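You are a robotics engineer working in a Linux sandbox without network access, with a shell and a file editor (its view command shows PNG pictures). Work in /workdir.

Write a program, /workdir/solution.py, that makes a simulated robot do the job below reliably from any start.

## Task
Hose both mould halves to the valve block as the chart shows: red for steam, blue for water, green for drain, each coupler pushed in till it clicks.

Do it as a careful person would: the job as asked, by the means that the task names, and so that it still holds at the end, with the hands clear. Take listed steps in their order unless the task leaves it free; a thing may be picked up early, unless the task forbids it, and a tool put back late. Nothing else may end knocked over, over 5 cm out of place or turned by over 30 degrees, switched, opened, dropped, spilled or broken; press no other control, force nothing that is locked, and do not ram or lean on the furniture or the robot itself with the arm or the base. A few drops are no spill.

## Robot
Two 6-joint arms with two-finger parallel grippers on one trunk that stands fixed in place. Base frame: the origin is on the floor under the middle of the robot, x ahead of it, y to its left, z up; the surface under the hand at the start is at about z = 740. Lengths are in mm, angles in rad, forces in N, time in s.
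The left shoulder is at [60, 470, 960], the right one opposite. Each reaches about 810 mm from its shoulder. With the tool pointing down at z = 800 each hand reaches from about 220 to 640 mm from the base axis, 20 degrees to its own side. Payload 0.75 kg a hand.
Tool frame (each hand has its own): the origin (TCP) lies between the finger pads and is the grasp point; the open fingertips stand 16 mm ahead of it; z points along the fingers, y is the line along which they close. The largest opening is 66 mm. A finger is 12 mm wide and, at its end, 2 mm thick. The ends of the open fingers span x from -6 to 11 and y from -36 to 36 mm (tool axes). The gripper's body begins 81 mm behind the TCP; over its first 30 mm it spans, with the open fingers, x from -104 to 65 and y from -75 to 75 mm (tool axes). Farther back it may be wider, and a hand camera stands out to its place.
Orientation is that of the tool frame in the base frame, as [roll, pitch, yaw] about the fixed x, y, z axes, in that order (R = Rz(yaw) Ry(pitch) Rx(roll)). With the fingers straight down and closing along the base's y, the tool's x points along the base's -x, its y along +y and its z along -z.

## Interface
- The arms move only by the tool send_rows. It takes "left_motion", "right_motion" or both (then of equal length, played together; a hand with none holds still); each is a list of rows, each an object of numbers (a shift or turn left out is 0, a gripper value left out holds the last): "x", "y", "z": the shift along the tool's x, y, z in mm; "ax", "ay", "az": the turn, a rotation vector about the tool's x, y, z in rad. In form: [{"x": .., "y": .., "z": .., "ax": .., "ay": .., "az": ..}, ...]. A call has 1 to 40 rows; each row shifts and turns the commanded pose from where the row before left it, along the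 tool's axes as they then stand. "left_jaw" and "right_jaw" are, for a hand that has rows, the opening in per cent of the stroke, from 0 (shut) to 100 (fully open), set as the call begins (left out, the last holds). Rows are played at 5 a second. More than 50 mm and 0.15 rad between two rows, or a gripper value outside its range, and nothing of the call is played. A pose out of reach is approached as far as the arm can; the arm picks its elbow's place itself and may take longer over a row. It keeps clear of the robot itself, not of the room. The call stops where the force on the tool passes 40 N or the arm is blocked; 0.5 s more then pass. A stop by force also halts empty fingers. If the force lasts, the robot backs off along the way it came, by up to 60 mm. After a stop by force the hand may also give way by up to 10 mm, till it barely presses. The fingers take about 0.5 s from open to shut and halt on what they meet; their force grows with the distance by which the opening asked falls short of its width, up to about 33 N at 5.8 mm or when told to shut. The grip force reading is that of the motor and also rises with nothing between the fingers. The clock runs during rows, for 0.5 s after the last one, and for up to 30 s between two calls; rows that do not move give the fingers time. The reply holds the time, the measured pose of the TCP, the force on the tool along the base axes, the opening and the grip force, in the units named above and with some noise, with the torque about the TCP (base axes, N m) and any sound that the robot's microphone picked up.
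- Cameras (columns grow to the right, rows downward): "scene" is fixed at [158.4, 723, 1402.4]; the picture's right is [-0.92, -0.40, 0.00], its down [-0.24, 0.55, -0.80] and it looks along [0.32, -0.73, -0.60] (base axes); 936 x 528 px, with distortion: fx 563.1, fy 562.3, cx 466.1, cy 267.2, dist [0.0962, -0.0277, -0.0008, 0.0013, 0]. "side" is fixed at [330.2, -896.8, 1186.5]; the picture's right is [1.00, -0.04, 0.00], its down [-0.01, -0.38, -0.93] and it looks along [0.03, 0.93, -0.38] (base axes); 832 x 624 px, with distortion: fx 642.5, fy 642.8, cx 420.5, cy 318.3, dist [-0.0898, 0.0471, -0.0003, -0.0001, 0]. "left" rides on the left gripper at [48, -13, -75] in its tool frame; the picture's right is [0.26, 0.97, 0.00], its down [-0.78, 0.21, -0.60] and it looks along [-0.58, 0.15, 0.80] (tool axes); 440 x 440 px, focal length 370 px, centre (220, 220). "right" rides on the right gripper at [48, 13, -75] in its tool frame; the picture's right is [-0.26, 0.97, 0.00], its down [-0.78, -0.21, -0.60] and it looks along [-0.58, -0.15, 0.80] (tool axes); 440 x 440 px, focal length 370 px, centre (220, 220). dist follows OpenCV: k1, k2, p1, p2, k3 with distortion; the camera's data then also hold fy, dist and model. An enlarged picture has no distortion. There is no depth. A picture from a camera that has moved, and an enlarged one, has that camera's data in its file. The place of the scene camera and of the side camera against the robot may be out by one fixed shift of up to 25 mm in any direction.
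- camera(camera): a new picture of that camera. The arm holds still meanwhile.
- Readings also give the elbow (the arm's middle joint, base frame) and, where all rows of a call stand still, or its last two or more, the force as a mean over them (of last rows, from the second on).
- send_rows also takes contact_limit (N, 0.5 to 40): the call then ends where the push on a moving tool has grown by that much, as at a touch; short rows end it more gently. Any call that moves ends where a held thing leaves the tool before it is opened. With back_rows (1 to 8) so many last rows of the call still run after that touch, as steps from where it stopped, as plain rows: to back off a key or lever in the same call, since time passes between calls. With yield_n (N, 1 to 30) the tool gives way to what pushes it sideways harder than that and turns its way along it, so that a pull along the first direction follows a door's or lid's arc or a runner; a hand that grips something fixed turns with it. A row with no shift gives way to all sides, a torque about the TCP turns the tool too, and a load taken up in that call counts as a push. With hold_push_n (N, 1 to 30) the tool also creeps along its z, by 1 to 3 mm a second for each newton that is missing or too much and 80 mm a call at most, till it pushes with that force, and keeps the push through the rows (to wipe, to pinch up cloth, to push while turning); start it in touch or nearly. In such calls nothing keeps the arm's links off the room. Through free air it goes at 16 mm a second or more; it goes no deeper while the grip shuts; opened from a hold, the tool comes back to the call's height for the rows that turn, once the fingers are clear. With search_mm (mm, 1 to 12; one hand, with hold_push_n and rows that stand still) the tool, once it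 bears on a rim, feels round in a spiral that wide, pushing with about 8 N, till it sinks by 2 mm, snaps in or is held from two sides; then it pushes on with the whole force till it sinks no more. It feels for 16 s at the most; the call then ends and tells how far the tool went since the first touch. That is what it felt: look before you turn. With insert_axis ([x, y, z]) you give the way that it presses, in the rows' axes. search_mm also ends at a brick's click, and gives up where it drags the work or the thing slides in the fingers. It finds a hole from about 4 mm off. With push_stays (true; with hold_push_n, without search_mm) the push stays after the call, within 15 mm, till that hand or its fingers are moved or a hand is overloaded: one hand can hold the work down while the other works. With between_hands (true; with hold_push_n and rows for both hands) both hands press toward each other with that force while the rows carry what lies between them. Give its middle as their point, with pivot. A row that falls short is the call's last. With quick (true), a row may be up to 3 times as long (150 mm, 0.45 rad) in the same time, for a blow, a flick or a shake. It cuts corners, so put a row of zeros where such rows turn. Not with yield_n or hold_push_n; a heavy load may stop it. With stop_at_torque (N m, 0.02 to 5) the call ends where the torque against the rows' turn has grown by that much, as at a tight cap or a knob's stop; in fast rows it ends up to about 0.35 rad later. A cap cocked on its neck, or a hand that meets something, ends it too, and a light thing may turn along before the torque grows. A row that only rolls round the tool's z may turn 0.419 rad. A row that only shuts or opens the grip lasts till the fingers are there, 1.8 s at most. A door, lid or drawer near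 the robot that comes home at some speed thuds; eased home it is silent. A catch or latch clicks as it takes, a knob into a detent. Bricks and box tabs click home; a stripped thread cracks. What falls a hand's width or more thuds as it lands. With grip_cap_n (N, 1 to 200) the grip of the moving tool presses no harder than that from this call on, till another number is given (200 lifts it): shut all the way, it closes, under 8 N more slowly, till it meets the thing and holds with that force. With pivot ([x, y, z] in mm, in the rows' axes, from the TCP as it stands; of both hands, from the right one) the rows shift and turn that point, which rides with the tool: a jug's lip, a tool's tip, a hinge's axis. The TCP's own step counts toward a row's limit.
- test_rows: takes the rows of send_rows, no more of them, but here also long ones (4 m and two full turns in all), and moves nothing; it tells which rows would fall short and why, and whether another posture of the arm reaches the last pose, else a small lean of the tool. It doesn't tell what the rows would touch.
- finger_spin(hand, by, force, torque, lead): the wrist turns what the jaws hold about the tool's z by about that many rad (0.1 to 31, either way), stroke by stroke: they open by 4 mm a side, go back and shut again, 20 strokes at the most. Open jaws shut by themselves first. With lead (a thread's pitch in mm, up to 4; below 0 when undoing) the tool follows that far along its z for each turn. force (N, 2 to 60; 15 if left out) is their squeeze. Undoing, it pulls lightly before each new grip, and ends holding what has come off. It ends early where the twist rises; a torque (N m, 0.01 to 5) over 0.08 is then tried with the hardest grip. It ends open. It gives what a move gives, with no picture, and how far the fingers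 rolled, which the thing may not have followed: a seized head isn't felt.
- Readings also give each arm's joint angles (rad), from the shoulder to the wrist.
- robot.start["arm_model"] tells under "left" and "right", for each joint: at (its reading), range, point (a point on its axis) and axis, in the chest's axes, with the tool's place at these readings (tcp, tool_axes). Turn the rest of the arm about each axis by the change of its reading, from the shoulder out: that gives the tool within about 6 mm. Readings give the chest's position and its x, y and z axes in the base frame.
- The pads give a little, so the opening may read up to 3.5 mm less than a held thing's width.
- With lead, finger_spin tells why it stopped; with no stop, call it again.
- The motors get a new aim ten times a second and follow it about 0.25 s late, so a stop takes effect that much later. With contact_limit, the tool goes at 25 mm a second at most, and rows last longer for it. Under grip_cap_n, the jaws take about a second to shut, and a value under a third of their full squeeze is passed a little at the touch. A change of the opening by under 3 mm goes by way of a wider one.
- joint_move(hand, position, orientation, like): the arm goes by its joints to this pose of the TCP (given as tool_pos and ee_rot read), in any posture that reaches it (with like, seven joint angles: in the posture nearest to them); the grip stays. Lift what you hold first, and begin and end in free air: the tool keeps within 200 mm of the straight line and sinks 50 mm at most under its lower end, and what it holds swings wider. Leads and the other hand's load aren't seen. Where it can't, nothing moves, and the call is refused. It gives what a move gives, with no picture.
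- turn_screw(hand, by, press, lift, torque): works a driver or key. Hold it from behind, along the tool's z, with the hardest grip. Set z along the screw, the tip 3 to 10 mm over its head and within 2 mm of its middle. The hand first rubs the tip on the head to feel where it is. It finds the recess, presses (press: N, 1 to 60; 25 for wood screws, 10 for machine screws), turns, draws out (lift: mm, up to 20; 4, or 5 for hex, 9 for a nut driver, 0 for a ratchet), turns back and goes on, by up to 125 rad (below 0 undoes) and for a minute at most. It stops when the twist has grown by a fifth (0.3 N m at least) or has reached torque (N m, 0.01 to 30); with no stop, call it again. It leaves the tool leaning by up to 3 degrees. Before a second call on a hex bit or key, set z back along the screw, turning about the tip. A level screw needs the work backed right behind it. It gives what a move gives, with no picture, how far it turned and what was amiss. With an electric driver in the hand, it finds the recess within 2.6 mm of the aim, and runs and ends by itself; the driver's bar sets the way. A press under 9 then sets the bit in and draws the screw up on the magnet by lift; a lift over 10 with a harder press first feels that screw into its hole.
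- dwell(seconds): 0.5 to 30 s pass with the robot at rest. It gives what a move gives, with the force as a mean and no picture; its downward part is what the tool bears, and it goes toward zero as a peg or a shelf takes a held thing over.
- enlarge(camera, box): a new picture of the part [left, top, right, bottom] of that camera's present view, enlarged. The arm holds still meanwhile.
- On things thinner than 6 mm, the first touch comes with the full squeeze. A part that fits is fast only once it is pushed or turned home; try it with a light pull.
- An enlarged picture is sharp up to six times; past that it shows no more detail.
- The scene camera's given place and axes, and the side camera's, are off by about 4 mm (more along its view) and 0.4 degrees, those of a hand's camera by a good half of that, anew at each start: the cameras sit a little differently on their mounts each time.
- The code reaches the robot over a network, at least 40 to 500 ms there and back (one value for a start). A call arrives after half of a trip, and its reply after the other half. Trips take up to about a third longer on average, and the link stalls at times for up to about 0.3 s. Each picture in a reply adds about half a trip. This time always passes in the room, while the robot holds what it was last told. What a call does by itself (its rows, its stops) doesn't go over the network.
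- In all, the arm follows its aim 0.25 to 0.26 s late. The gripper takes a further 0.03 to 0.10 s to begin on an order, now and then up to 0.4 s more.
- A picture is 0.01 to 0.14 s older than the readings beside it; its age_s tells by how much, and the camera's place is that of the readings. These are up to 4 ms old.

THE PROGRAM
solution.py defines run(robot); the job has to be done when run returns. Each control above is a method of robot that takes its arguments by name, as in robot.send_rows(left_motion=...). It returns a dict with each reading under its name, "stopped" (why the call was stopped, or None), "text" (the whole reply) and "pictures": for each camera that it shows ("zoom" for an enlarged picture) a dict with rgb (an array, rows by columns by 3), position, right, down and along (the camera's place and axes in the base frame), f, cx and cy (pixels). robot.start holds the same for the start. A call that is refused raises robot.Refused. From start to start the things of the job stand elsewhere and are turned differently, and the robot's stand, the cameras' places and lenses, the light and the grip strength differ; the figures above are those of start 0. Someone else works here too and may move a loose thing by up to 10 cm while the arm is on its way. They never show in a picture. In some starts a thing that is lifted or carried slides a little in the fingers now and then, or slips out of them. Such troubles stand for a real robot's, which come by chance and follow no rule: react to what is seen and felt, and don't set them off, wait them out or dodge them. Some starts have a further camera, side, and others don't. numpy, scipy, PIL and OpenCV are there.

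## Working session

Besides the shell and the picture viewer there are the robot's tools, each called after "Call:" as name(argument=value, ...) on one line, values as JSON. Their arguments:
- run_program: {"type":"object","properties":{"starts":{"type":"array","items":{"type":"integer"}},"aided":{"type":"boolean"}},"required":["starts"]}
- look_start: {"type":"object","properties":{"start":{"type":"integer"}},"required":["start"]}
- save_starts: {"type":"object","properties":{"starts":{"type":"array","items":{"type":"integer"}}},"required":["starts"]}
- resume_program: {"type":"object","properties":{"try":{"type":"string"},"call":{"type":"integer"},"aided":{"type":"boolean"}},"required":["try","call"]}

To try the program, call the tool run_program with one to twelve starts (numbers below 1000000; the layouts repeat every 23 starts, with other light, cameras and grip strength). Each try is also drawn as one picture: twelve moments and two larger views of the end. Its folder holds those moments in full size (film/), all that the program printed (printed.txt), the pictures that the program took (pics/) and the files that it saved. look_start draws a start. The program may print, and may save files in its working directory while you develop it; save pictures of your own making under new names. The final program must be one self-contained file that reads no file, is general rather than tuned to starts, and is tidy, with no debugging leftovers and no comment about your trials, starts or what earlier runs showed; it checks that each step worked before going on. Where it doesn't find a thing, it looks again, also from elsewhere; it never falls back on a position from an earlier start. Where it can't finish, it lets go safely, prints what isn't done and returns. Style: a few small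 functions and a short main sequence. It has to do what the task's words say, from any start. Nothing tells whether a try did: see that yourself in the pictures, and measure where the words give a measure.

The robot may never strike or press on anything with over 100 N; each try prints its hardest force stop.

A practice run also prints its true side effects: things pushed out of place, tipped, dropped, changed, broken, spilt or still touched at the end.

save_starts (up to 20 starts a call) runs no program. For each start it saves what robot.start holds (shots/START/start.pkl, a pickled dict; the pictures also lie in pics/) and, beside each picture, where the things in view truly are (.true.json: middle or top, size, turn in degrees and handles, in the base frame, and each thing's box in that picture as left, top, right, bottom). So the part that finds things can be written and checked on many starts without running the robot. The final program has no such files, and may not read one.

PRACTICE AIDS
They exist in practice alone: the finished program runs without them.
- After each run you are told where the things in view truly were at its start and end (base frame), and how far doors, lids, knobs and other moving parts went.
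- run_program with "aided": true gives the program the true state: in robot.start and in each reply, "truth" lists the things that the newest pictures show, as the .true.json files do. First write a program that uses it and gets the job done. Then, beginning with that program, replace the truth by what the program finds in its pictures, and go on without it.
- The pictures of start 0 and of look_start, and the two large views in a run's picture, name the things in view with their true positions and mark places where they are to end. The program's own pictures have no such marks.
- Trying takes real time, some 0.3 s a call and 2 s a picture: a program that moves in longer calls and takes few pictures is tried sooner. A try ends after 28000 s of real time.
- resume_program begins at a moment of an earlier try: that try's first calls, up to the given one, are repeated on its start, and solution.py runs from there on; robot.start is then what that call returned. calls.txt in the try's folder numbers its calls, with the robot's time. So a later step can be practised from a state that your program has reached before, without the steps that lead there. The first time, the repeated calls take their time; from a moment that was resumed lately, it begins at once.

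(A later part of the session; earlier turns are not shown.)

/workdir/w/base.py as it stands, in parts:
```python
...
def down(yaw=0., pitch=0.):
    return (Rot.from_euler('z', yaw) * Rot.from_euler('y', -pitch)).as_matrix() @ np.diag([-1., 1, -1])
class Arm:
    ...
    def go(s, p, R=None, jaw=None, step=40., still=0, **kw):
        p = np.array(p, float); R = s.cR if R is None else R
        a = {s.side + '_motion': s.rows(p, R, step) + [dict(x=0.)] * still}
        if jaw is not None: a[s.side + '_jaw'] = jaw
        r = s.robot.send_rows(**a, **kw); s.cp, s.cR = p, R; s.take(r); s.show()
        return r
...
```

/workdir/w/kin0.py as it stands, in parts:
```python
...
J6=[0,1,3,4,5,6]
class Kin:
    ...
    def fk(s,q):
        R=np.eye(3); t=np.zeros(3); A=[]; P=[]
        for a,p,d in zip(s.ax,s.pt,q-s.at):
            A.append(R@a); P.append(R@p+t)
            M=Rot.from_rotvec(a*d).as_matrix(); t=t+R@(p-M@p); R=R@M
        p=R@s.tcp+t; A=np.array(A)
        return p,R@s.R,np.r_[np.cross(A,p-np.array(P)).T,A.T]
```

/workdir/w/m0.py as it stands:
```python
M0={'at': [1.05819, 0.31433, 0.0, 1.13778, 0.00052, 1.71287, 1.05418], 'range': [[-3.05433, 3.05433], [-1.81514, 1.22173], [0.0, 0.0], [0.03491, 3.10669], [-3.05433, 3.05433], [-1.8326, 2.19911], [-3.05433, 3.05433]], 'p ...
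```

```bash
cd /workdir && ls && ls w runs && cat w/base.py && cat w/vis.py && cat w/kin.py && cat solution.py | tail -90
```

```text
pics
runs
shots
solution.py
start0
w
runs:
003_start0
004_start0
005_start0
005_start5
006_start0
007_start0
008_start0
009_start0

w:
a.jpg
a.png
b.jpg
base.py
e1.py
e2.py
e3.py
e4.py
e5.py
e6.py
e7.py
e8.py
kin.py
kin0.py
lay.png
lay.py
m0.jpg
m0.py
m12.jpg
m18.jpg
m6.jpg
mont.py
sheet.py
vis.py
import numpy as np, cv2, pickle
from scipy.spatial.transform import Rotation as Rot
np.set_printoptions(precision=2, suppress=True, linewidth=200)
def down(yaw=0., pitch=0.):
    return (Rot.from_euler('z', yaw) * Rot.from_euler('y', -pitch)).as_matrix() @ np.diag([-1., 1, -1])
class Arm:
    def __init__(s, robot, side):
        s.robot, s.side = robot, side
        s.take(robot.start); s.cp, s.cR = s.p.copy(), s.R.copy()
    def take(s, r):
        s.r = r
        s.p = np.array(r[s.side + '_tool_pos'], float); s.R = Rot.from_euler('xyz', r[s.side + '_ee_rot']).as_matrix()
    def rows(s, p, R, step=40., turn=.12):
        rv = Rot.from_matrix(s.cR.T @ R).as_rotvec()
        n = int(max(1, np.ceil(np.linalg.norm(p - s.cp) / step), np.ceil(np.linalg.norm(rv) / turn)))
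        out = []; Rk = s.cR; d = (p - s.cp) / n
        for k in range(n):
            out.append(dict(zip(('x', 'y', 'z', 'ax', 'ay', 'az'), map(float, [*(Rk.T @ d), *(rv / n)]))))
            Rk = Rk @ Rot.from_rotvec(rv / n).as_matrix()
        return out
    def go(s, p, R=None, jaw=None, step=40., still=0, **kw):
        p = np.array(p, float); R = s.cR if R is None else R
        a = {s.side + '_motion': s.rows(p, R, step) + [dict(x=0.)] * still}
        if jaw is not None: a[s.side + '_jaw'] = jaw
        r = s.robot.send_rows(**a, **kw); s.cp, s.cR = p, R; s.take(r); s.show()
        return r
    def show(s):
        r = s.r
        print(s.side, 't', r['t'], 'cmd', s.cp, 'err', s.p - s.cp, 'rot', np.degrees(Rot.from_matrix(s.R @ s.cR.T).as_rotvec()), 'F', r[s.side + '_force'], 'w', r[s.side + '_width'], r[s.side + '_gripper_force'], r['stopped'], list(r.get('pictures', {})), r.get('sound'))
    def settle(s, p, R, n=3, tol=.6, **kw):
        p = np.array(p, float)
        for i in range(n):
            e = p - s.p
            if i and np.linalg.norm(e) < tol: break
            s.go(s.cp + e, R, **kw)
import numpy as np, cv2
from scipy import ndimage as ndi
from scipy.optimize import least_squares
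from scipy.spatial.transform import Rotation as Rot
RED, BLUE, GREEN, BRASS = 1, 2, 3, 4
UP = np.array([0., 0., 1.])
HUE = {0: np.zeros(3), RED: np.array([.82, -.41, -.41]), BLUE: np.array([-.62, -.15, .77]),
       GREEN: np.array([-.68, .73, -.05]), BRASS: np.array([.56, .23, -.79])}
def unit(v): return v / np.linalg.norm(v, axis=-1, keepdims=True)
class View:
    def __init__(s, pic, white):
        s.f, s.c = pic['f'], np.array([pic['cx'], pic['cy']]) - .5
        s.p = np.array(pic['position'], float)
        s.R = Rot.from_matrix(np.array([pic['right'], pic['down'], pic['along']]).T).as_matrix()
        s.rgb = pic['rgb']
        s.img = cv2.GaussianBlur(pic['rgb'].astype(np.float32), (0, 0), .9) / np.float32(white)
        n = s.img + .04
        a, b, lit = np.log(n[..., 0] / n[..., 1]), np.log(n[..., 2] / n[..., 1]), n.max(2) > .17
        s.label = np.select([~lit, (a > .33) & (b > .05 - .5 * a) & (b > -.3), (b > .25) & (a < -.1), (a < -.25) & (b < .05), (b < -.3) & (a > -.05)],
                            [0, RED, BLUE, GREEN, BRASS], 0).astype(np.uint8)
    def pixel(s, P):
        q = (P - s.p) @ s.R
        return q[..., :2] / q[..., 2:] * s.f + s.c
    def ray(s, px):
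        px = np.asarray(px, float)
        return unit(np.concatenate([(px - s.c) / s.f, np.ones(px.shape[:-1] + (1,))], -1) @ s.R.T)
    def at(s, image, px, order=0):
        return ndi.map_coordinates(image, [px[..., 1], px[..., 0]], order=order)
    def edges(s, px, normal, inner, outer, reach):
        u = np.linspace(-reach, reach, 2 * int(max(8, reach * 2)) + 1)
        line = px[:, None] + u[None, :, None] * normal[:, None]
        prof = np.stack([s.at(s.img[..., k], line, 1) for k in range(3)], -1)
        hue = np.array([unit(HUE[i] - HUE[o]) for i, o in zip(inner, outer)])
        g = -np.gradient(np.einsum('nuk,nk->nu', prof, hue), u, axis=1)
        k = g.argmax(1); top = g.max(1)
        w = np.maximum(g - .6 * top[:, None], 0) * (abs(u - u[k][:, None]) < 3)
        found = px + normal * ((w * u).sum(1) / (w.sum(1) + 1e-9))[:, None]
        li, lo = s.at(s.label, found - 3 * normal), s.at(s.label, found + 3 * normal)
        inside = (found > 3).all(1) & (found < np.array(s.label.shape[::-1]) - 4).all(1)
        return found, (top > .008) & (k > 0) & (k < len(u) - 1) & (li == inner) & (lo == outer) & inside
def frame(axis):
    side = unit(np.cross(UP, axis))
    return side, np.cross(axis, side)
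def ring(c, axis, r, t):
    side, up = frame(axis)
    n = np.cos(t)[:, None] * up + np.sin(t)[:, None] * side
    return c + r * n, n
# coupler profile: s from the band's middle
PROF = dict(b0=-4.5, b1=4.5, rb=9.5, rear=-7.3, r=9.35, front=19., rk=9.5)
def coupler_outline(c, axis, eye, colour, P=PROF):
    v = eye - c; side, up = frame(axis)
    t0 = np.arctan2(v @ side, v @ up); far = np.hypot(v @ side, v @ up)
    half = np.arccos(min(9.5 / far, .9)); pts, out, cls = [], [], []
    for s, sign, r, inner, outer in ((P['b0'], -1, P['rb'], colour, BRASS), (P['b1'], 1, P['rb'], colour, BRASS), (P['front'], 1, P['rk'], BRASS, 0)):
        p, n = ring(c + s * axis, axis, r, t0 + np.linspace(-.8, .8, 17) * half)
        pts.append(p); out.append(np.stack([np.cross(axis, n), np.tile(sign * axis, (17, 1))], 1)); cls += [(inner, outer)] * 17
    for ss, r, inner in ((np.linspace(-3, 3, 5), P['rb'], colour), (np.linspace(9.5, 17, 6), P['rk'], BRASS), (np.array([-6.5, -5.5, 5.5, 6.8]), P['r'], BRASS)):
        for sign in (-1, 1):
            p, n = ring(c + ss[:, None] * axis, axis, r, np.full(len(ss), t0 + sign * np.arccos(min(r / far, .9))))
            pts.append(p); out.append(np.stack([np.tile(axis, (len(ss), 1)), n], 1)); cls += [(inner, 0)] * len(ss)
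    return np.concatenate(pts), np.concatenate(out), np.array(cls)
def disc_outline(c, axis, eye, colour, R=15.6):
    p, n = ring(c, axis, R, np.linspace(0, 2 * np.pi, 72, endpoint=False))
    return p, np.stack([np.cross(axis, n), n], 1), np.array([(colour, 0)] * 72)
def direction(yaw, tilt): return np.array([np.cos(yaw) * np.cos(tilt), np.sin(yaw) * np.cos(tilt), np.sin(tilt)])
def fit(view, outline, colour, c, axis, spread, reaches=(4, 2, 1), dbg=None):
    x0 = np.r_[c, np.arctan2(axis[1], axis[0]), np.arcsin(axis[2])]; x = x0.copy()
    model = lambda x: outline(x[:3], direction(*x[3:]), view.p, colour)
    for reach in reaches:
        P, D, cls = model(x); px = view.pixel(P)
        t = unit(view.pixel(P + .1 * D[:, 0]) - px); n = t[:, ::-1] * [1, -1]
        n *= np.sign(((view.pixel(P + .1 * D[:, 1]) - px) * n).sum(1))[:, None]
        scale = view.f / np.linalg.norm(x[:3] - view.p)
        e, ok = view.edges(px, n, cls[:, 0], cls[:, 1], max(2.5, reach * scale))
        if ok.sum() < 10: return x[:3], direction(*x[3:]), 0.
        res = lambda x: ((view.pixel(model(x)[0]) - e) * n).sum(1)[ok] / scale
        x = least_squares(lambda x: np.r_[res(x), .1 * (x - x0) / spread], x, loss='cauchy', f_scale=.1 * reach + .05, x_scale=[1, 1, 1, .05, .05]).x
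    r = res(x)
    if dbg is not None: dbg.append((view.pixel(model(x)[0]), e, ok, r, n, scale))
    return x[:3], direction(*x[3:]), (abs(r) < max(.3, .8 / scale)).sum() / len(ok)
def draw(view, dbg, k=2):
    im = cv2.resize(np.ascontiguousarray(view.rgb[:, :, ::-1]), None, fx=k, fy=k, interpolation=cv2.INTER_CUBIC)
    for px, e, ok, *_ in dbg:
        for a, b, o in zip(px, e, ok):
            cv2.circle(im, tuple(np.int32((a + .5) * k * 4)), 5, (255, 255, 255), -1, shift=2)
            if o: cv2.circle(im, tuple(np.int32((b + .5) * k * 4)), 5, (255, 0, 255), -1, shift=2)
    return im
import pickle, numpy as np
from scipy.spatial.transform import Rotation as Rot
np.set_printoptions(precision=1, suppress=True, linewidth=200)
J6=[0,1,3,4,5,6]
class Kin:
    def __init__(s,m):
        s.at=np.array(m['at'])[J6]; s.pt=np.array(m['point'])[J6]+[0,0,960]; s.ax=np.array(m['axis'])[J6]; s.ax/=np.linalg.norm(s.ax,axis=1)[:,None]
        s.tcp=np.array(m['tcp'])+[0,0,960]; s.R=Rot.from_matrix(np.array(m['tool_axes']).T).as_matrix()
    def fk(s,q):
        R=np.eye(3); t=np.zeros(3); A=[]; P=[]
        for a,p,d in zip(s.ax,s.pt,q-s.at):
            A.append(R@a); P.append(R@p+t)
            M=Rot.from_rotvec(a*d).as_matrix(); t=t+R@(p-M@p); R=R@M
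        p=R@s.tcp+t; A=np.array(A)
        return p,R@s.R,np.r_[np.cross(A,p-np.array(P)).T,A.T]
if __name__=='__main__':
  for st in (0,):
    log=pickle.load(open(f'runs/005_start{st}/log.pkl','rb')); K=Kin(log[0]['left']); q0=None
    for cp,cR,r in log[1:62]:
        q=np.array(r['left_joint angles'])[J6]; p=np.array(r['left_tool_pos']); R=Rot.from_euler('xyz',r['left_ee_rot']).as_matrix()
        pk,Rk,J=K.fk(q)
        e=np.linalg.solve(J,np.r_[cp-p,Rot.from_matrix(cR@R.T).as_rotvec()])
        tau=J.T@np.r_[np.array(r['left_force'])/1000,r['left_moment']]
        print('fkerr',pk-p,'dq',((q-q0)*1e3 if q0 is not None else q).round().astype(int),'\te',e*1e3,'\ttau',tau.round(2).tolist()); q0=q
    print(J)
        s.rgb = pic['rgb']
        s.img = cv2.GaussianBlur(pic['rgb'].astype(np.float32), (0, 0), .9) / np.float32(white)
        n = s.img + .04
        a, b, lit = np.log(n[..., 0] / n[..., 1]), np.log(n[..., 2] / n[..., 1]), n.max(2) > .17
        s.label = np.select([~lit, (a > .33) & (b > .05 - .5 * a) & (b > -.3), (b > .25) & (a < -.1), (a < -.25) & (b < .05), (b < -.3) & (a > -.05)],
                            [0, RED, BLUE, GREEN, BRASS], 0).astype(np.uint8)
    def pixel(s, P):
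        q = (P - s.p) @ s.R
        return q[..., :2] / q[..., 2:] * s.f + s.c
    def ray(s, px):
        px = np.asarray(px, float)
        return unit(np.concatenate([(px - s.c) / s.f, np.ones(px.shape[:-1] + (1,))], -1) @ s.R.T)
    def at(s, image, px, order=0):
        return ndi.map_coordinates(image, [px[..., 1], px[..., 0]], order=order)
    def edges(s, px, normal, inner, outer, reach):
        u = np.linspace(-reach, reach, 2 * int(max(8, reach * 2)) + 1)
        line = px[:, None] + u[None, :, None] * normal[:, None]
        prof = np.stack([s.at(s.img[..., k], line, 1) for k in range(3)], -1)
        hue = np.array([unit(HUE[i] - HUE[o]) for i, o in zip(inner, outer)])
        g = -np.gradient(np.einsum('nuk,nk->nu', prof, hue), u, axis=1)
        k = g.argmax(1); top = g.max(1)
        w = np.maximum(g - .6 * top[:, None], 0) * (abs(u - u[k][:, None]) < 3)
        found = px + normal * ((w * u).sum(1) / (w.sum(1) + 1e-9))[:, None]
        li, lo = s.at(s.label, found - 3 * normal), s.at(s.label, found + 3 * normal)
        inside = (found > 3).all(1) & (found < np.array(s.label.shape[::-1]) - 4).all(1)
        return found, (top > .008) & (k > 0) & (k < len(u) - 1) & (li == inner) & (lo == outer) & inside
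def frame(axis):
    side = unit(np.cross(UP, axis))
    return side, np.cross(axis, side)
def ring(c, axis, r, t):
    side, up = frame(axis)
    n = np.cos(t)[:, None] * up + np.sin(t)[:, None] * side
    return c + r * n, n
# coupler profile: s from the band's middle
PROF = dict(b0=-4.5, b1=4.5, rb=9.5, rear=-7.3, r=9.35, front=19., rk=9.5)
def coupler_outline(c, axis, eye, colour, P=PROF):
    v = eye - c; side, up = frame(axis)
    t0 = np.arctan2(v @ side, v @ up); far = np.hypot(v @ side, v @ up)
    half = np.arccos(min(9.5 / far, .9)); pts, out, cls = [], [], []
    for s, sign, r, inner, outer in ((P['b0'], -1, P['rb'], colour, BRASS), (P['b1'], 1, P['rb'], colour, BRASS), (P['front'], 1, P['rk'], BRASS, 0)):
        p, n = ring(c + s * axis, axis, r, t0 + np.linspace(-.8, .8, 17) * half)
        pts.append(p); out.append(np.stack([np.cross(axis, n), np.tile(sign * axis, (17, 1))], 1)); cls += [(inner, outer)] * 17
    for ss, r, inner in ((np.linspace(-3, 3, 5), P['rb'], colour), (np.linspace(9.5, 17, 6), P['rk'], BRASS), (np.array([-6.5, -5.5, 5.5, 6.8]), P['r'], BRASS)):
        for sign in (-1, 1):
            p, n = ring(c + ss[:, None] * axis, axis, r, np.full(len(ss), t0 + sign * np.arccos(min(r / far, .9))))
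            pts.append(p); out.append(np.stack([np.tile(axis, (len(ss), 1)), n], 1)); cls += [(inner, 0)] * len(ss)
    return np.concatenate(pts), np.concatenate(out), np.array(cls)
def disc_outline(c, axis, eye, colour, R=15.6):
    p, n = ring(c, axis, R, np.linspace(0, 2 * np.pi, 72, endpoint=False))
    return p, np.stack([np.cross(axis, n), n], 1), np.array([(colour, 0)] * 72)
def direction(yaw, tilt): return np.array([np.cos(yaw) * np.cos(tilt), np.sin(yaw) * np.cos(tilt), np.sin(tilt)])
def fit(view, outline, colour, c, axis, spread, reaches=(4, 2, 1), dbg=None):
    x0 = np.r_[c, np.arctan2(axis[1], axis[0]), np.arcsin(axis[2])]; x = x0.copy()
    model = lambda x: outline(x[:3], direction(*x[3:]), view.p, colour)
    for reach in reaches:
        P, D, cls = model(x); px = view.pixel(P)
        t = unit(view.pixel(P + .1 * D[:, 0]) - px); n = t[:, ::-1] * [1, -1]
        n *= np.sign(((view.pixel(P + .1 * D[:, 1]) - px) * n).sum(1))[:, None]
        scale = view.f / np.linalg.norm(x[:3] - view.p)
        e, ok = view.edges(px, n, cls[:, 0], cls[:, 1], max(2.5, reach * scale))
        if ok.sum() < 10: return x[:3], direction(*x[3:]), 0.
        res = lambda x: ((view.pixel(model(x)[0]) - e) * n).sum(1)[ok] / scale
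        x = least_squares(lambda x: np.r_[res(x), .1 * (x - x0) / spread], x, loss='cauchy', f_scale=.1 * reach + .05, x_scale=[1, 1, 1, .05, .05]).x
    r = res(x)
    if dbg is not None: dbg.append((view.pixel(model(x)[0]), e, ok, r, n, scale))
    return x[:3], direction(*x[3:]), (abs(r) < max(.3, .8 / scale)).sum() / len(ok)
def draw(view, dbg, k=2):
    im = cv2.resize(np.ascontiguousarray(view.rgb[:, :, ::-1]), None, fx=k, fy=k, interpolation=cv2.INTER_CUBIC)
    for px, e, ok, *_ in dbg:
        for a, b, o in zip(px, e, ok):
            cv2.circle(im, tuple(np.int32((a + .5) * k * 4)), 5, (255, 255, 255), -1, shift=2)
            if o: cv2.circle(im, tuple(np.int32((b + .5) * k * 4)), 5, (255, 0, 255), -1, shift=2)
    return im
M0={'at': [1.05819, 0.31433, 0.0, 1.13778, 0.00052, 1.71287, 1.05418], 'range': [[-3.05433, 3.05433], [-1.81514, 1.22173], [0.0, 0.0], [0.03491, 3.10669], [-3.05433, 3.05433], [-1.8326, 2.19911], [-3.05433, 3.05433]], 'point': [[60.0, 470.0, -48.1], [60.0, 470.0, 0.0], [60.0, 470.0, 0.0], [133.3, 339.8, 266.9], [230.6, 166.7, 290.6], [279.3, 80.2, 302.4], [278.1, 82.3, 197.7]], 'axis': [[0.0, 0.0, -1.0], [0.8715, 0.4904, 0.0], [0.0, 0.0, 0.0], [0.8715, 0.4904, 0.0], [-0.4869, 0.8654, -0.1184], [0.8715, 0.4903, -0.0005], [0.012, -0.0202, 0.9997]], 'slides': [False, False, False, False, False, False, False], 'tcp': [277.0, 84.2, 102.7], 'tool_axes': [[-0.9999, 0.0033, 0.0112], [0.0035, 0.9998, 0.0201], [-0.0112, 0.0202, -0.9997]]}
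def run(robot):
    L = Arm(robot, 'left'); K = Kin(M0)
    goal = np.array([488.39, 53.03, 783.87])
    log = []
    def note(r):
        known = ('t:', 'left_', 'right_', 'chest', 'left joints', 'right joints', 'stops so')
        print('   ', [l for l in r['text'].split('\n') if not l.startswith(known)], [(t['centre'], t['yaw'], t['tilt']) for t in r.get('truth', []) if t['name'] == 'blue coupler'][:1], 'off', L.p - goal, 'ori', np.degrees(Rot.from_matrix(L.R @ down(0, .25).T).as_rotvec()), r['left_moment'])
    J = K.fk(np.array(robot.start['left_joint angles'])[J6])[2]
    C = J @ (J[:3].T @ np.array([1e-3, 0, 0]) / np.array([100, 350, 390, 50, 140, 10]))
    print(C)
    for F in range(0, 40, 3):
        r = L.go(np.array([497.4 + 4, 53. + 2, 784.]) + C[:3] * F, Rot.from_rotvec(C[3:] * F).as_matrix() @ down(0, .25)); note(r)
        if 'click' in r['text'] or r['stopped']: break
    log.append(robot.camera(camera='left'))
    log.append(robot.enlarge(camera='side', box=[420, 270, 560, 375]))
    pickle.dump(log, open('log.pkl', 'wb'))
```

View /workdir/start0/pics/000_scene.png

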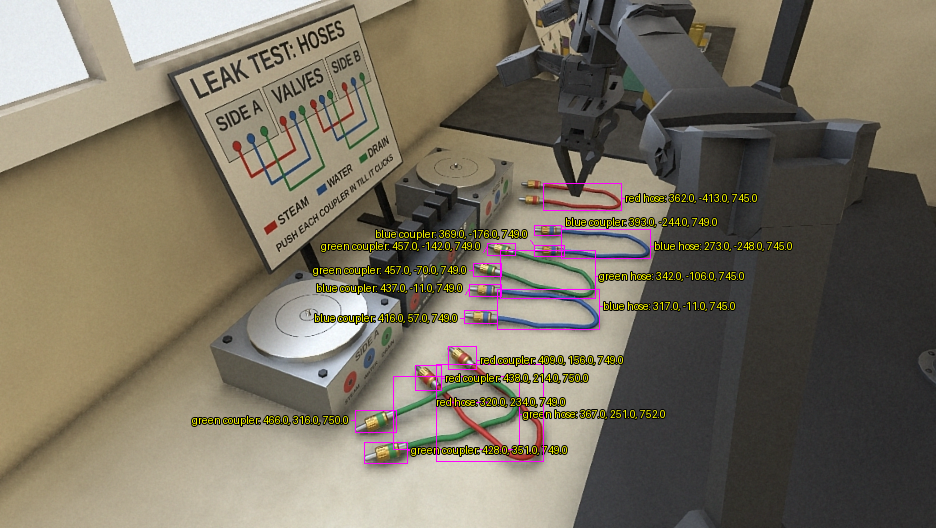

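```bash
cd /workdir && cat w/base.py w/kin0.py w/m0.py > solution.py && cat >> solution.py <<'E'
def run(robot):
    L = Arm(robot, 'left'); K = Kin(M0)
    goal = np.array([488.39, 53.03, 783.87])
    log = []
    def tr(r): return [(t['centre'], t['yaw'], t['tilt']) for t in r.get('truth', []) if t['name'] == 'blue coupler'][:1]
    def note(r):
        known = ('t:', 'left_', 'right_', 'chest', 'left joints', 'right joints', 'stops so')
        print('   ', [l for l in r['text'].split('\n') if not l.startswith(known)], tr(r), 'off', L.p - goal, 'ori', np.degrees(Rot.from_matrix(L.R @ down(0, .25).T).as_rotvec()), r['left_moment'])
    note(robot.start)
    J = K.fk(np.array(robot.start['left_joint angles'])[J6])[2]
    C = J @ (J[:3].T @ np.array([1e-3, 0, 0]) / np.array([100, 350, 390, 50, 140, 10]))
    base = np.array([497.4, 53., 784.])
    for F in (10, 18):
        for dy, dz in ((0,0),(0,4),(0,8),(0,12),(4,8),(8,8),(8,4),(8,0),(4,-4),(0,-4),(-4,0),(-8,4),(-4,8)):
            r = L.go(base + [2, dy + 1, dz] + C[:3] * F, Rot.from_rotvec(C[3:] * F).as_matrix() @ down(0, .25)); note(r)
            if 'click' in r['text'] or r['stopped']: break
        if 'click' in r['text'] or r['stopped']: break
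    log.append(robot.camera(camera='left'))
    log.append(robot.enlarge(camera='side', box=[420, 270, 560, 375]))
    pickle.dump(log, open('log.pkl', 'wb'))
E
head -5 w/kin0.py; cat runs/008_start0/calls.txt | tail -8
```

```text
import pickle, numpy as np
from scipy.spatial.transform import Rotation as Rot
np.set_printoptions(precision=1, suppress=True, linewidth=200)
J6=[0,1,3,4,5,6]
class Kin:
29 20.6 s send_rows
30 20.7 s camera
31 21.6 s send_rows
32 22.4 s send_rows
33 23.2 s send_rows
34 27.0 s send_rows
35 27.1 s camera
36 27.2 s enlarge
```

Call:
resume_program(try="008_start0", call=34, aided=true)

```text
start 0: the program ran to its end; ended at 48 s after 28 calls; force stops 1, the hardest at 40 N; side effects: hs a water feed coupler is still touched; picture: runs/010_start0/film.png
truly, at the start (base frame, mm): green hose middle [367.0, 251.0, 752.0]; green coupler middle [428.0, 351.0, 749.0], turned -47.0 degrees; green coupler middle [466.0, 316.0, 750.0], turned -40.0 degrees; red hose middle [320.0, 234.0, 749.0]; red coupler middle [438.0, 214.0, 750.0], turned -117.0 degrees; red coupler middle [409.0, 156.0, 749.0], turned -112.0 degrees; blue hose middle [317.0, -11.0, 745.0]; blue coupler middle [416.0, 57.0, 749.0], turned -73.0 degrees; blue coupler middle [437.0, -11.0, 749.0], turned -73.0 degrees; green hose middle [342.0, -106.0, 745.0]; green coupler middle [457.0, -70.0, 749.0], turned -90.0 degrees; green coupler middle [457.0, -142.0, 749.0], turned -90.0 degrees; blue hose middle [273.0, -248.0, 745.0]; blue coupler middle [369.0, -176.0, 749.0], turned -70.0 degrees; blue coupler middle [393.0, -244.0, 749.0], turned -70.0 degrees; red hose middle [362.0, -413.0, 745.0]
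truly, at the end (base frame, mm): green hose middle [367.0, 251.0, 752.0]; green coupler middle [428.0, 351.0, 749.0], turned -47.0 degrees; green coupler middle [466.0, 316.0, 750.0], turned -40.0 degrees; red hose middle [320.0, 234.0, 749.0]; red coupler middle [438.0, 214.0, 750.0], turned -117.0 degrees; red coupler middle [409.0, 156.0, 749.0], turned -112.0 degrees; blue hose middle [374.0, 27.0, 756.0]; blue coupler middle [501.0, 52.0, 778.0], turned -87.0 degrees; blue coupler middle [472.0, -38.0, 749.0], turned -101.0 degrees; green hose middle [342.0, -106.0, 745.0]; green coupler middle [457.0, -70.0, 749.0], turned -90.0 degrees; green coupler middle [457.0, -142.0, 749.0], turned -90.0 degrees; blue hose middle [273.0, -248.0, 745.0]; blue coupler middle [369.0, -176.0, 749.0], turned -70.0 degrees; blue coupler middle [393.0, -244.0, 749.0], turned -70.0 degrees; red hose middle [362.0, -413.0, 745.0]
.8] rot [ 0.3  3.1 -3.7] F [-10.2, -6.4, -4.0] w 16.4 33.2 None [] None
    [] [([501.0, 52.0, 777.0], -86.0, 97)] off [ 9.9  0.1 -2.4] ori [ 0.9 -0.2 -0.3] [-0.16, -0.04, 0.06]
left t 40.4 cmd [542.1  87.9 804.3] err [-43.8 -34.6 -22.6] rot [ 0.4  3.1 -4. ] F [-8.5, -7.6, -4.8] w 16.4 33.4 None [] None
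    [] [([501.0, 52.0, 777.0], -87.0, 96)] off [ 9.9  0.3 -2.2] ori [ 1.  -0.2 -0.6] [-0.18, 0.07, 0.04]
left t 41.2 cmd [542.1  91.9 800.3] err [-43.9 -38.4 -18.5] rot [ 0.1  2.9 -4.1] F [2.1, -17.8, -3.6] w 16.4 32.7 None [] None
    [] [([501.0, 52.0, 777.0], -87.0, 96)] off [ 9.8  0.5 -2.1] ori [ 0.6 -0.3 -0.7] [0.08, 0.37, 0.06]
left t 42.0 cmd [542.1  95.9 800.3] err [-43.9 -42.2 -18.5] rot [-0.2  2.6 -4.4] F [2.7, -19.7, -4.6] w 16.4 33.4 None [] None
    [] [([501.0, 52.0, 778.0], -87.0, 96)] off [ 9.8  0.7 -2.1] ori [ 0.3 -0.6 -0.9] [0.05, 0.32, 0.07]
left t 42.8 cmd [542.1  95.9 796.3] err [-43.8 -42.2 -14.5] rot [-0.2  2.5 -4.4] F [1.5, -18.4, -2.9] w 16.4 33.1 None [] None
    [] [([501.0, 52.0, 778.0], -88.0, 96)] off [ 9.9  0.7 -2.1] ori [ 0.3 -0.7 -1. ] [0.09, 0.31, 0.03]
left t 43.5 cmd [542.1  95.9 792.3] err [-43.7 -42.2 -10.6] rot [-0.3  2.5 -4.4] F [-2.7, -14.7, 0.7] w 16.4 33.1 None [] None
    [] [([501.0, 52.0, 777.0], -88.0, 96)] off [10.   0.7 -2.2] ori [ 0.2 -0.7 -1. ] [0.01, 0.32, 0.01]
left t 44.3 cmd [542.1  91.9 788.3] err [-43.8 -38.2  -6.6] rot [-0.3  2.5 -4.4] F [-20.2, 3.9, 2.3] w 16.4 33.8 None [] None
    [] [([501.0, 52.0, 777.0], -88.0, 96)] off [ 9.9  0.7 -2.2] ori [ 0.2 -0.7 -1. ] [-0.16, -0.01, -0.19]
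left t 45.1 cmd [542.1  87.9 788.3] err [-43.7 -34.4  -6.6] rot [ 0.   2.9 -4.2] F [-30.4, 16.0, 5.2] w 16.4 33.0 None [] None
    [] [([501.0, 52.0, 778.0], -87.0, 96)] off [10.   0.5 -2.2] ori [ 0.6 -0.3 -0.7] [-0.14, -0.2, -0.19]
left t 45.9 cmd [542.1  83.9 792.3] err [-43.7 -30.6 -10.4] rot [ 0.5  3.3 -3.7] F [-30.6, 16.9, 2.8] w 16.4 32.7 None [] None
    [] [([501.0, 52.0, 778.0], -87.0, 96)] off [10.   0.3 -2. ] ori [ 1.1  0.1 -0.3] [-0.16, -0.12, -0.19]
left t 46.7 cmd [542.1  79.9 796.3] err [-43.7 -26.9 -14.2] rot [ 0.8  3.6 -3.4] F [-31.3, 19.3, 0.6] w 16.4 33.2 None [] None
    [] [([501.0, 52.0, 778.0], -87.0, 95)] off [10.  -0.  -1.8] ori [ 1.4  0.3 -0. ] [-0.11, -0.12, -0.19]
left t 47.5 cmd [542.1  83.9 800.3] err [-43.6 -30.9 -18.2] rot [ 0.8  3.6 -3.4] F [-11.8, -2.6, -1.0] w 16.4 33.1 None [] None
    [] [([501.0, 52.0, 778.0], -87.0, 95)] off [10.1 -0.  -1.8] ori [ 1.4  0.3 -0. ] [0.01, 0.17, 0.02]
```

```bash
cd /workdir && cat runs/010_start0/printed.txt | cut -c1-200; ls runs/010_start0/pics
```

```text
    ['the left tool went since the first touch: [8.1, 0.9, -0.6]', 'stopped in row 3 (left hand): the force on the tool passed its limit at 40 N (the readings are from after the stop); the commanded p
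left t 27.8 cmd [523.1  72.8 788.6] err [-25.2 -20.   -7.1] rot [ 0.1  2.4 -2.1] F [0.0, -10.7, 2.9] w 16.5 32.4 None [] None
    [] [([501.0, 51.0, 777.0], -86.0, 97)] off [ 9.5 -0.2 -2.4] ori [ 0.5  0.6 -0.2] [0.04, 0.39, 0.06]
left t 28.6 cmd [523.1  72.8 792.6] err [-25.3 -20.  -11.2] rot [ 0.4  2.1 -2. ] F [-2.2, -6.6, -1.0] w 16.5 32.6 None [] None
    [] [([501.0, 51.0, 777.0], -86.0, 97)] off [ 9.4 -0.2 -2.5] ori [ 0.7  0.3 -0.1] [-0.26, 0.11, 0.01]
left t 29.4 cmd [523.1  72.8 796.6] err [-25.3 -19.9 -15.1] rot [ 0.4  2.1 -2. ] F [-2.2, -7.4, -4.3] w 16.5 32.9 None [] None
    [] [([501.0, 51.0, 777.0], -86.0, 97)] off [ 9.4 -0.1 -2.4] ori [ 0.7  0.3 -0.1] [-0.27, 0.16, 0.05]
left t 30.2 cmd [523.1  72.8 800.6] err [-25.4 -19.7 -18.9] rot [ 0.4  2.1 -2. ] F [2.3, -10.6, -6.8] w 16.4 32.8 None [] None
    [] [([501.0, 52.0, 777.0], -86.0, 97)] off [ 9.3  0.1 -2.2] ori [ 0.7  0.3 -0.1] [-0.3, 0.19, 0.06]
left t 31.0 cmd [523.1  76.8 796.6] err [-25.4 -23.6 -14.8] rot [ 0.3  1.9 -2.1] F [7.2, -17.2, -5.1] w 16.4 32.9 None [] None
    [] [([501.0, 52.0, 777.0], -87.0, 97)] off [ 9.3  0.2 -2.1] ori [ 0.6  0.1 -0.2] [0.01, 0.37, 0.09]
left t 31.7 cmd [523.1  80.8 796.6] err [-25.7 -26.9 -14.1] rot [-0.1  1.3 -2.7] F [10.1, -19.7, -6.9] w 16.4 32.7 None [] None
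    [] [([500.0, 52.0, 778.0], -88.0, 96)] off [ 9.   0.9 -1.4] ori [ 0.2 -0.5 -0.8] [-0.06, 0.27, 0.02]
left t 32.5 cmd [523.1  80.8 792.6] err [-25.6 -26.8 -10.1] rot [-0.3  1.1 -2.9] F [7.1, -18.3, -4.9] w 16.4 33.4 None [] None
    [] [([500.0, 52.0, 778.0], -88.0, 96)] off [ 9.1  1.  -1.4] ori [-0.  -0.7 -1. ] [0.02, 0.25, -0.07]
left t 33.3 cmd [523.1  80.8 788.6] err [-25.6 -26.8  -6.3] rot [-0.4  1.  -2.9] F [3.4, -16.5, -0.6] w 16.4 33.2 None [] None
    [] [([500.0, 52.0, 778.0], -88.0, 96)] off [ 9.1  1.  -1.6] ori [-0.1 -0.8 -1. ] [0.06, 0.22, -0.11]
left t 34.1 cmd [523.1  76.8 784.6] err [-25.6 -22.9  -2.2] rot [-0.3  1.1 -2.8] F [-18.9, 10.9, 2.1] w 16.4 33.0 None [] None
    [] [([500.0, 52.0, 778.0], -88.0, 96)] off [ 9.1  0.9 -1.5] ori [-0.  -0.7 -0.9] [-0.09, -0.05, -0.28]
left t 34.9 cmd [523.1  72.8 784.6] err [-25.5 -19.3  -2.2] rot [ 0.3  1.5 -2.4] F [-23.0, 15.2, 4.7] w 16.4 33.7 None [] None
    [] [([500.0, 52.0, 778.0], -88.0, 95)] off [ 9.2  0.5 -1.5] ori [ 0.6 -0.3 -0.5] [-0.1, -0.17, -0.23]
left t 35.7 cmd [523.1  68.8 788.6] err [-25.5 -15.8  -6.1] rot [ 0.6  1.9 -2. ] F [-24.1, 16.7, 2.8] w 16.4 32.5 None [] None
    [] [([501.0, 52.0, 778.0], -87.0, 95)] off [ 9.2 -0.  -1.4] ori [ 1.   0.1 -0.1] [-0.09, -0.1, -0.18]
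left t 36.5 cmd [523.1  64.8 792.6] err [-25.5 -12.   -9.9] rot [ 1.   2.4 -1.6] F [-25.8, 18.3, 1.0] w 16.4 33.1 None [] None
    [] [([501.0, 52.0, 778.0], -87.0, 94)] off [ 9.2 -0.2 -1.2] ori [1.3 0.6 0.2] [-0.1, -0.07, -0.11]
left t 37.2 cmd [523.1  68.8 796.6] err [-25.4 -16.  -14. ] rot [ 0.9  2.3 -1.8] F [2.2, -12.7, -0.9] w 16.4 33.1 None [] None
    [] [([501.0, 52.0, 778.0], -87.0, 95)] off [ 9.3 -0.2 -1.3] ori [1.3 0.5 0.1] [0.15, 0.31, 0.14]
left t 38.0 cmd [542.1  87.9 792.3] err [-43.7 -35.  -10.9] rot [ 0.3  3.1 -3.6] F [-5.2, -11.8, 5.3] w 16.5 32.8 None [] None
    [] [([501.0, 51.0, 777.0], -86.0, 96)] off [10.  -0.1 -2.5] ori [ 0.9 -0.2 -0.2] [0.14, 0.42, 0.11]
left t 38.8 cmd [542.1  87.9 796.3] err [-43.7 -34.9 -14.9] rot [ 0.2  3.1 -3.7] F [-5.8, -10.9, 0.9] w 16.4 32.6 None [] None
    [] [([501.0, 51.0, 777.0], -86.0, 97)] off [10.  -0.  -2.5] ori [ 0.8 -0.2 -0.2] [0.0, 0.12, 0.06]
left t 39.6 cmd [542.1  87.9 800.3] err [-43.8 -34.8 -18.8] rot [ 0.3  3.1 -3.7] F [-10.2, -6.4, -4.0] w 16.4 33.2 None [] None
    [] [([501.0, 52.0, 777.0], -86.0, 97)] off [ 9.9  0.1 -2.4] ori [ 0.9 -0.2 -0.3] [-0.16, -0.04, 0.06]
left t 40.4 cmd [542.1  87.9 804.3] err [-43.8 -34.6 -22.6] rot [ 0.4  3.1 -4. ] F [-8.5, -7.6, -4.8] w 16.4 33.4 None [] None
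    [] [([501.0, 52.0, 777.0], -87.0, 96)] off [ 9.9  0.3 -2.2] ori [ 1.  -0.2 -0.6] [-0.18, 0.07, 0.04]
left t 41.2 cmd [542.1  91.9 800.3] err [-43.9 -38.4 -18.5] rot [ 0.1  2.9 -4.1] F [2.1, -17.8, -3.6] w 16.4 32.7 None [] None
    [] [([501.0, 52.0, 777.0], -87.0, 96)] off [ 9.8  0.5 -2.1] ori [ 0.6 -0.3 -0.7] [0.08, 0.37, 0.06]
left t 42.0 cmd [542.1  95.9 800.3] err [-43.9 -42.2 -18.5] rot [-0.2  2.6 -4.4] F [2.7, -19.7, -4.6] w 16.4 33.4 None [] None
    [] [([501.0, 52.0, 778.0], -87.0, 96)] off [ 9.8  0.7 -2.1] ori [ 0.3 -0.6 -0.9] [0.05, 0.32, 0.07]
left t 42.8 cmd [542.1  95.9 796.3] err [-43.8 -42.2 -14.5] rot [-0.2  2.5 -4.4] F [1.5, -18.4, -2.9] w 16.4 33.1 None [] None
    [] [([501.0, 52.0, 778.0], -88.0, 96)] off [ 9.9  0.7 -2.1] ori [ 0.3 -0.7 -1. ] [0.09, 0.31, 0.03]
left t 43.5 cmd [542.1  95.9 792.3] err [-43.7 -42.2 -10.6] rot [-0.3  2.5 -4.4] F [-2.7, -14.7, 0.7] w 16.4 33.1 None [] None
    [] [([501.0, 52.0, 777.0], -88.0, 96)] off [10.   0.7 -2.2] ori [ 0.2 -0.7 -1. ] [0.01, 0.32, 0.01]
left t 44.3 cmd [542.1  91.9 788.3] err [-43.8 -38.2  -6.6] rot [-0.3  2.5 -4.4] F [-20.2, 3.9, 2.3] w 16.4 33.8 None [] None
    [] [([501.0, 52.0, 777.0], -88.0, 96)] off [ 9.9  0.7 -2.2] ori [ 0.2 -0.7 -1. ] [-0.16, -0.01, -0.19]
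left t 45.1 cmd [542.1  87.9 788.3] err [-43.7 -34.4  -6.6] rot [ 0.   2.9 -4.2] F [-30.4, 16.0, 5.2] w 16.4 33.0 None [] None
    [] [([501.0, 52.0, 778.0], -87.0, 96)] off [10.   0.5 -2.2] ori [ 0.6 -0.3 -0.7] [-0.14, -0.2, -0.19]
left t 45.9 cmd [542.1  83.9 792.3] err [-43.7 -30.6 -10.4] rot [ 0.5  3.3 -3.7] F [-30.6, 16.9, 2.8] w 16.4 32.7 None [] None
    [] [([501.0, 52.0, 778.0], -87.0, 96)] off [10.   0.3 -2. ] ori [ 1.1  0.1 -0.3] [-0.16, -0.12, -0.19]
left t 46.7 cmd [542.1  79.9 796.3] err [-43.7 -26.9 -14.2] rot [ 0.8  3.6 -3.4] F [-31.3, 19.3, 0.6] w 16.4 33.2 None [] None
    [] [([501.0, 52.0, 778.0], -87.0, 95)] off [10.  -0.  -1.8] ori [ 1.4  0.3 -0. ] [-0.11, -0.12, -0.19]
left t 47.5 cmd [542.1  83.9 800.3] err [-43.6 -30.9 -18.2] rot [ 0.8  3.6 -3.4] F [-11.8, -2.6, -1.0] w 16.4 33.1 None [] None
    [] [([501.0, 52.0, 778.0], -87.0, 95)] off [10.1 -0.  -1.8] ori [ 1.4  0.3 -0. ] [0.01, 0.17, 0.02]
073_left.json
073_left.png
074_zoom.json
074_zoom.png
```

```bash
cd /workdir && head -1 runs/010_start0/printed.txt; python3 - <<'E'
import cv2
a=cv2.imread('runs/010_start0/pics/073_left.png'); b=cv2.imread('runs/010_start0/pics/074_zoom.png')
print(a.shape,b.shape)
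import numpy as np
a=cv2.resize(a,(880,880),interpolation=cv2.INTER_CUBIC); b=cv2.resize(b,(int(880*b.shape[1]/b.shape[0]),880),interpolation=cv2.INTER_CUBIC)
cv2.imwrite('w/a.jpg',np.hstack([a,b]))
E
```

```text
    ['the left tool went since the first touch: [8.1, 0.9, -0.6]', 'stopped in row 3 (left hand): the force on the tool passed its limit at 40 N (the readings are from after the stop); the commanded pose is now the measured one'] [([500.0, 51.0, 778.0], -87.0, 94)] off [ 8.9 -0.6 -0.9] ori [ 1.6  3.3 -0.7] [-0.11, 0.01, -0.06]
(440, 440, 3) (627, 832, 3)
```

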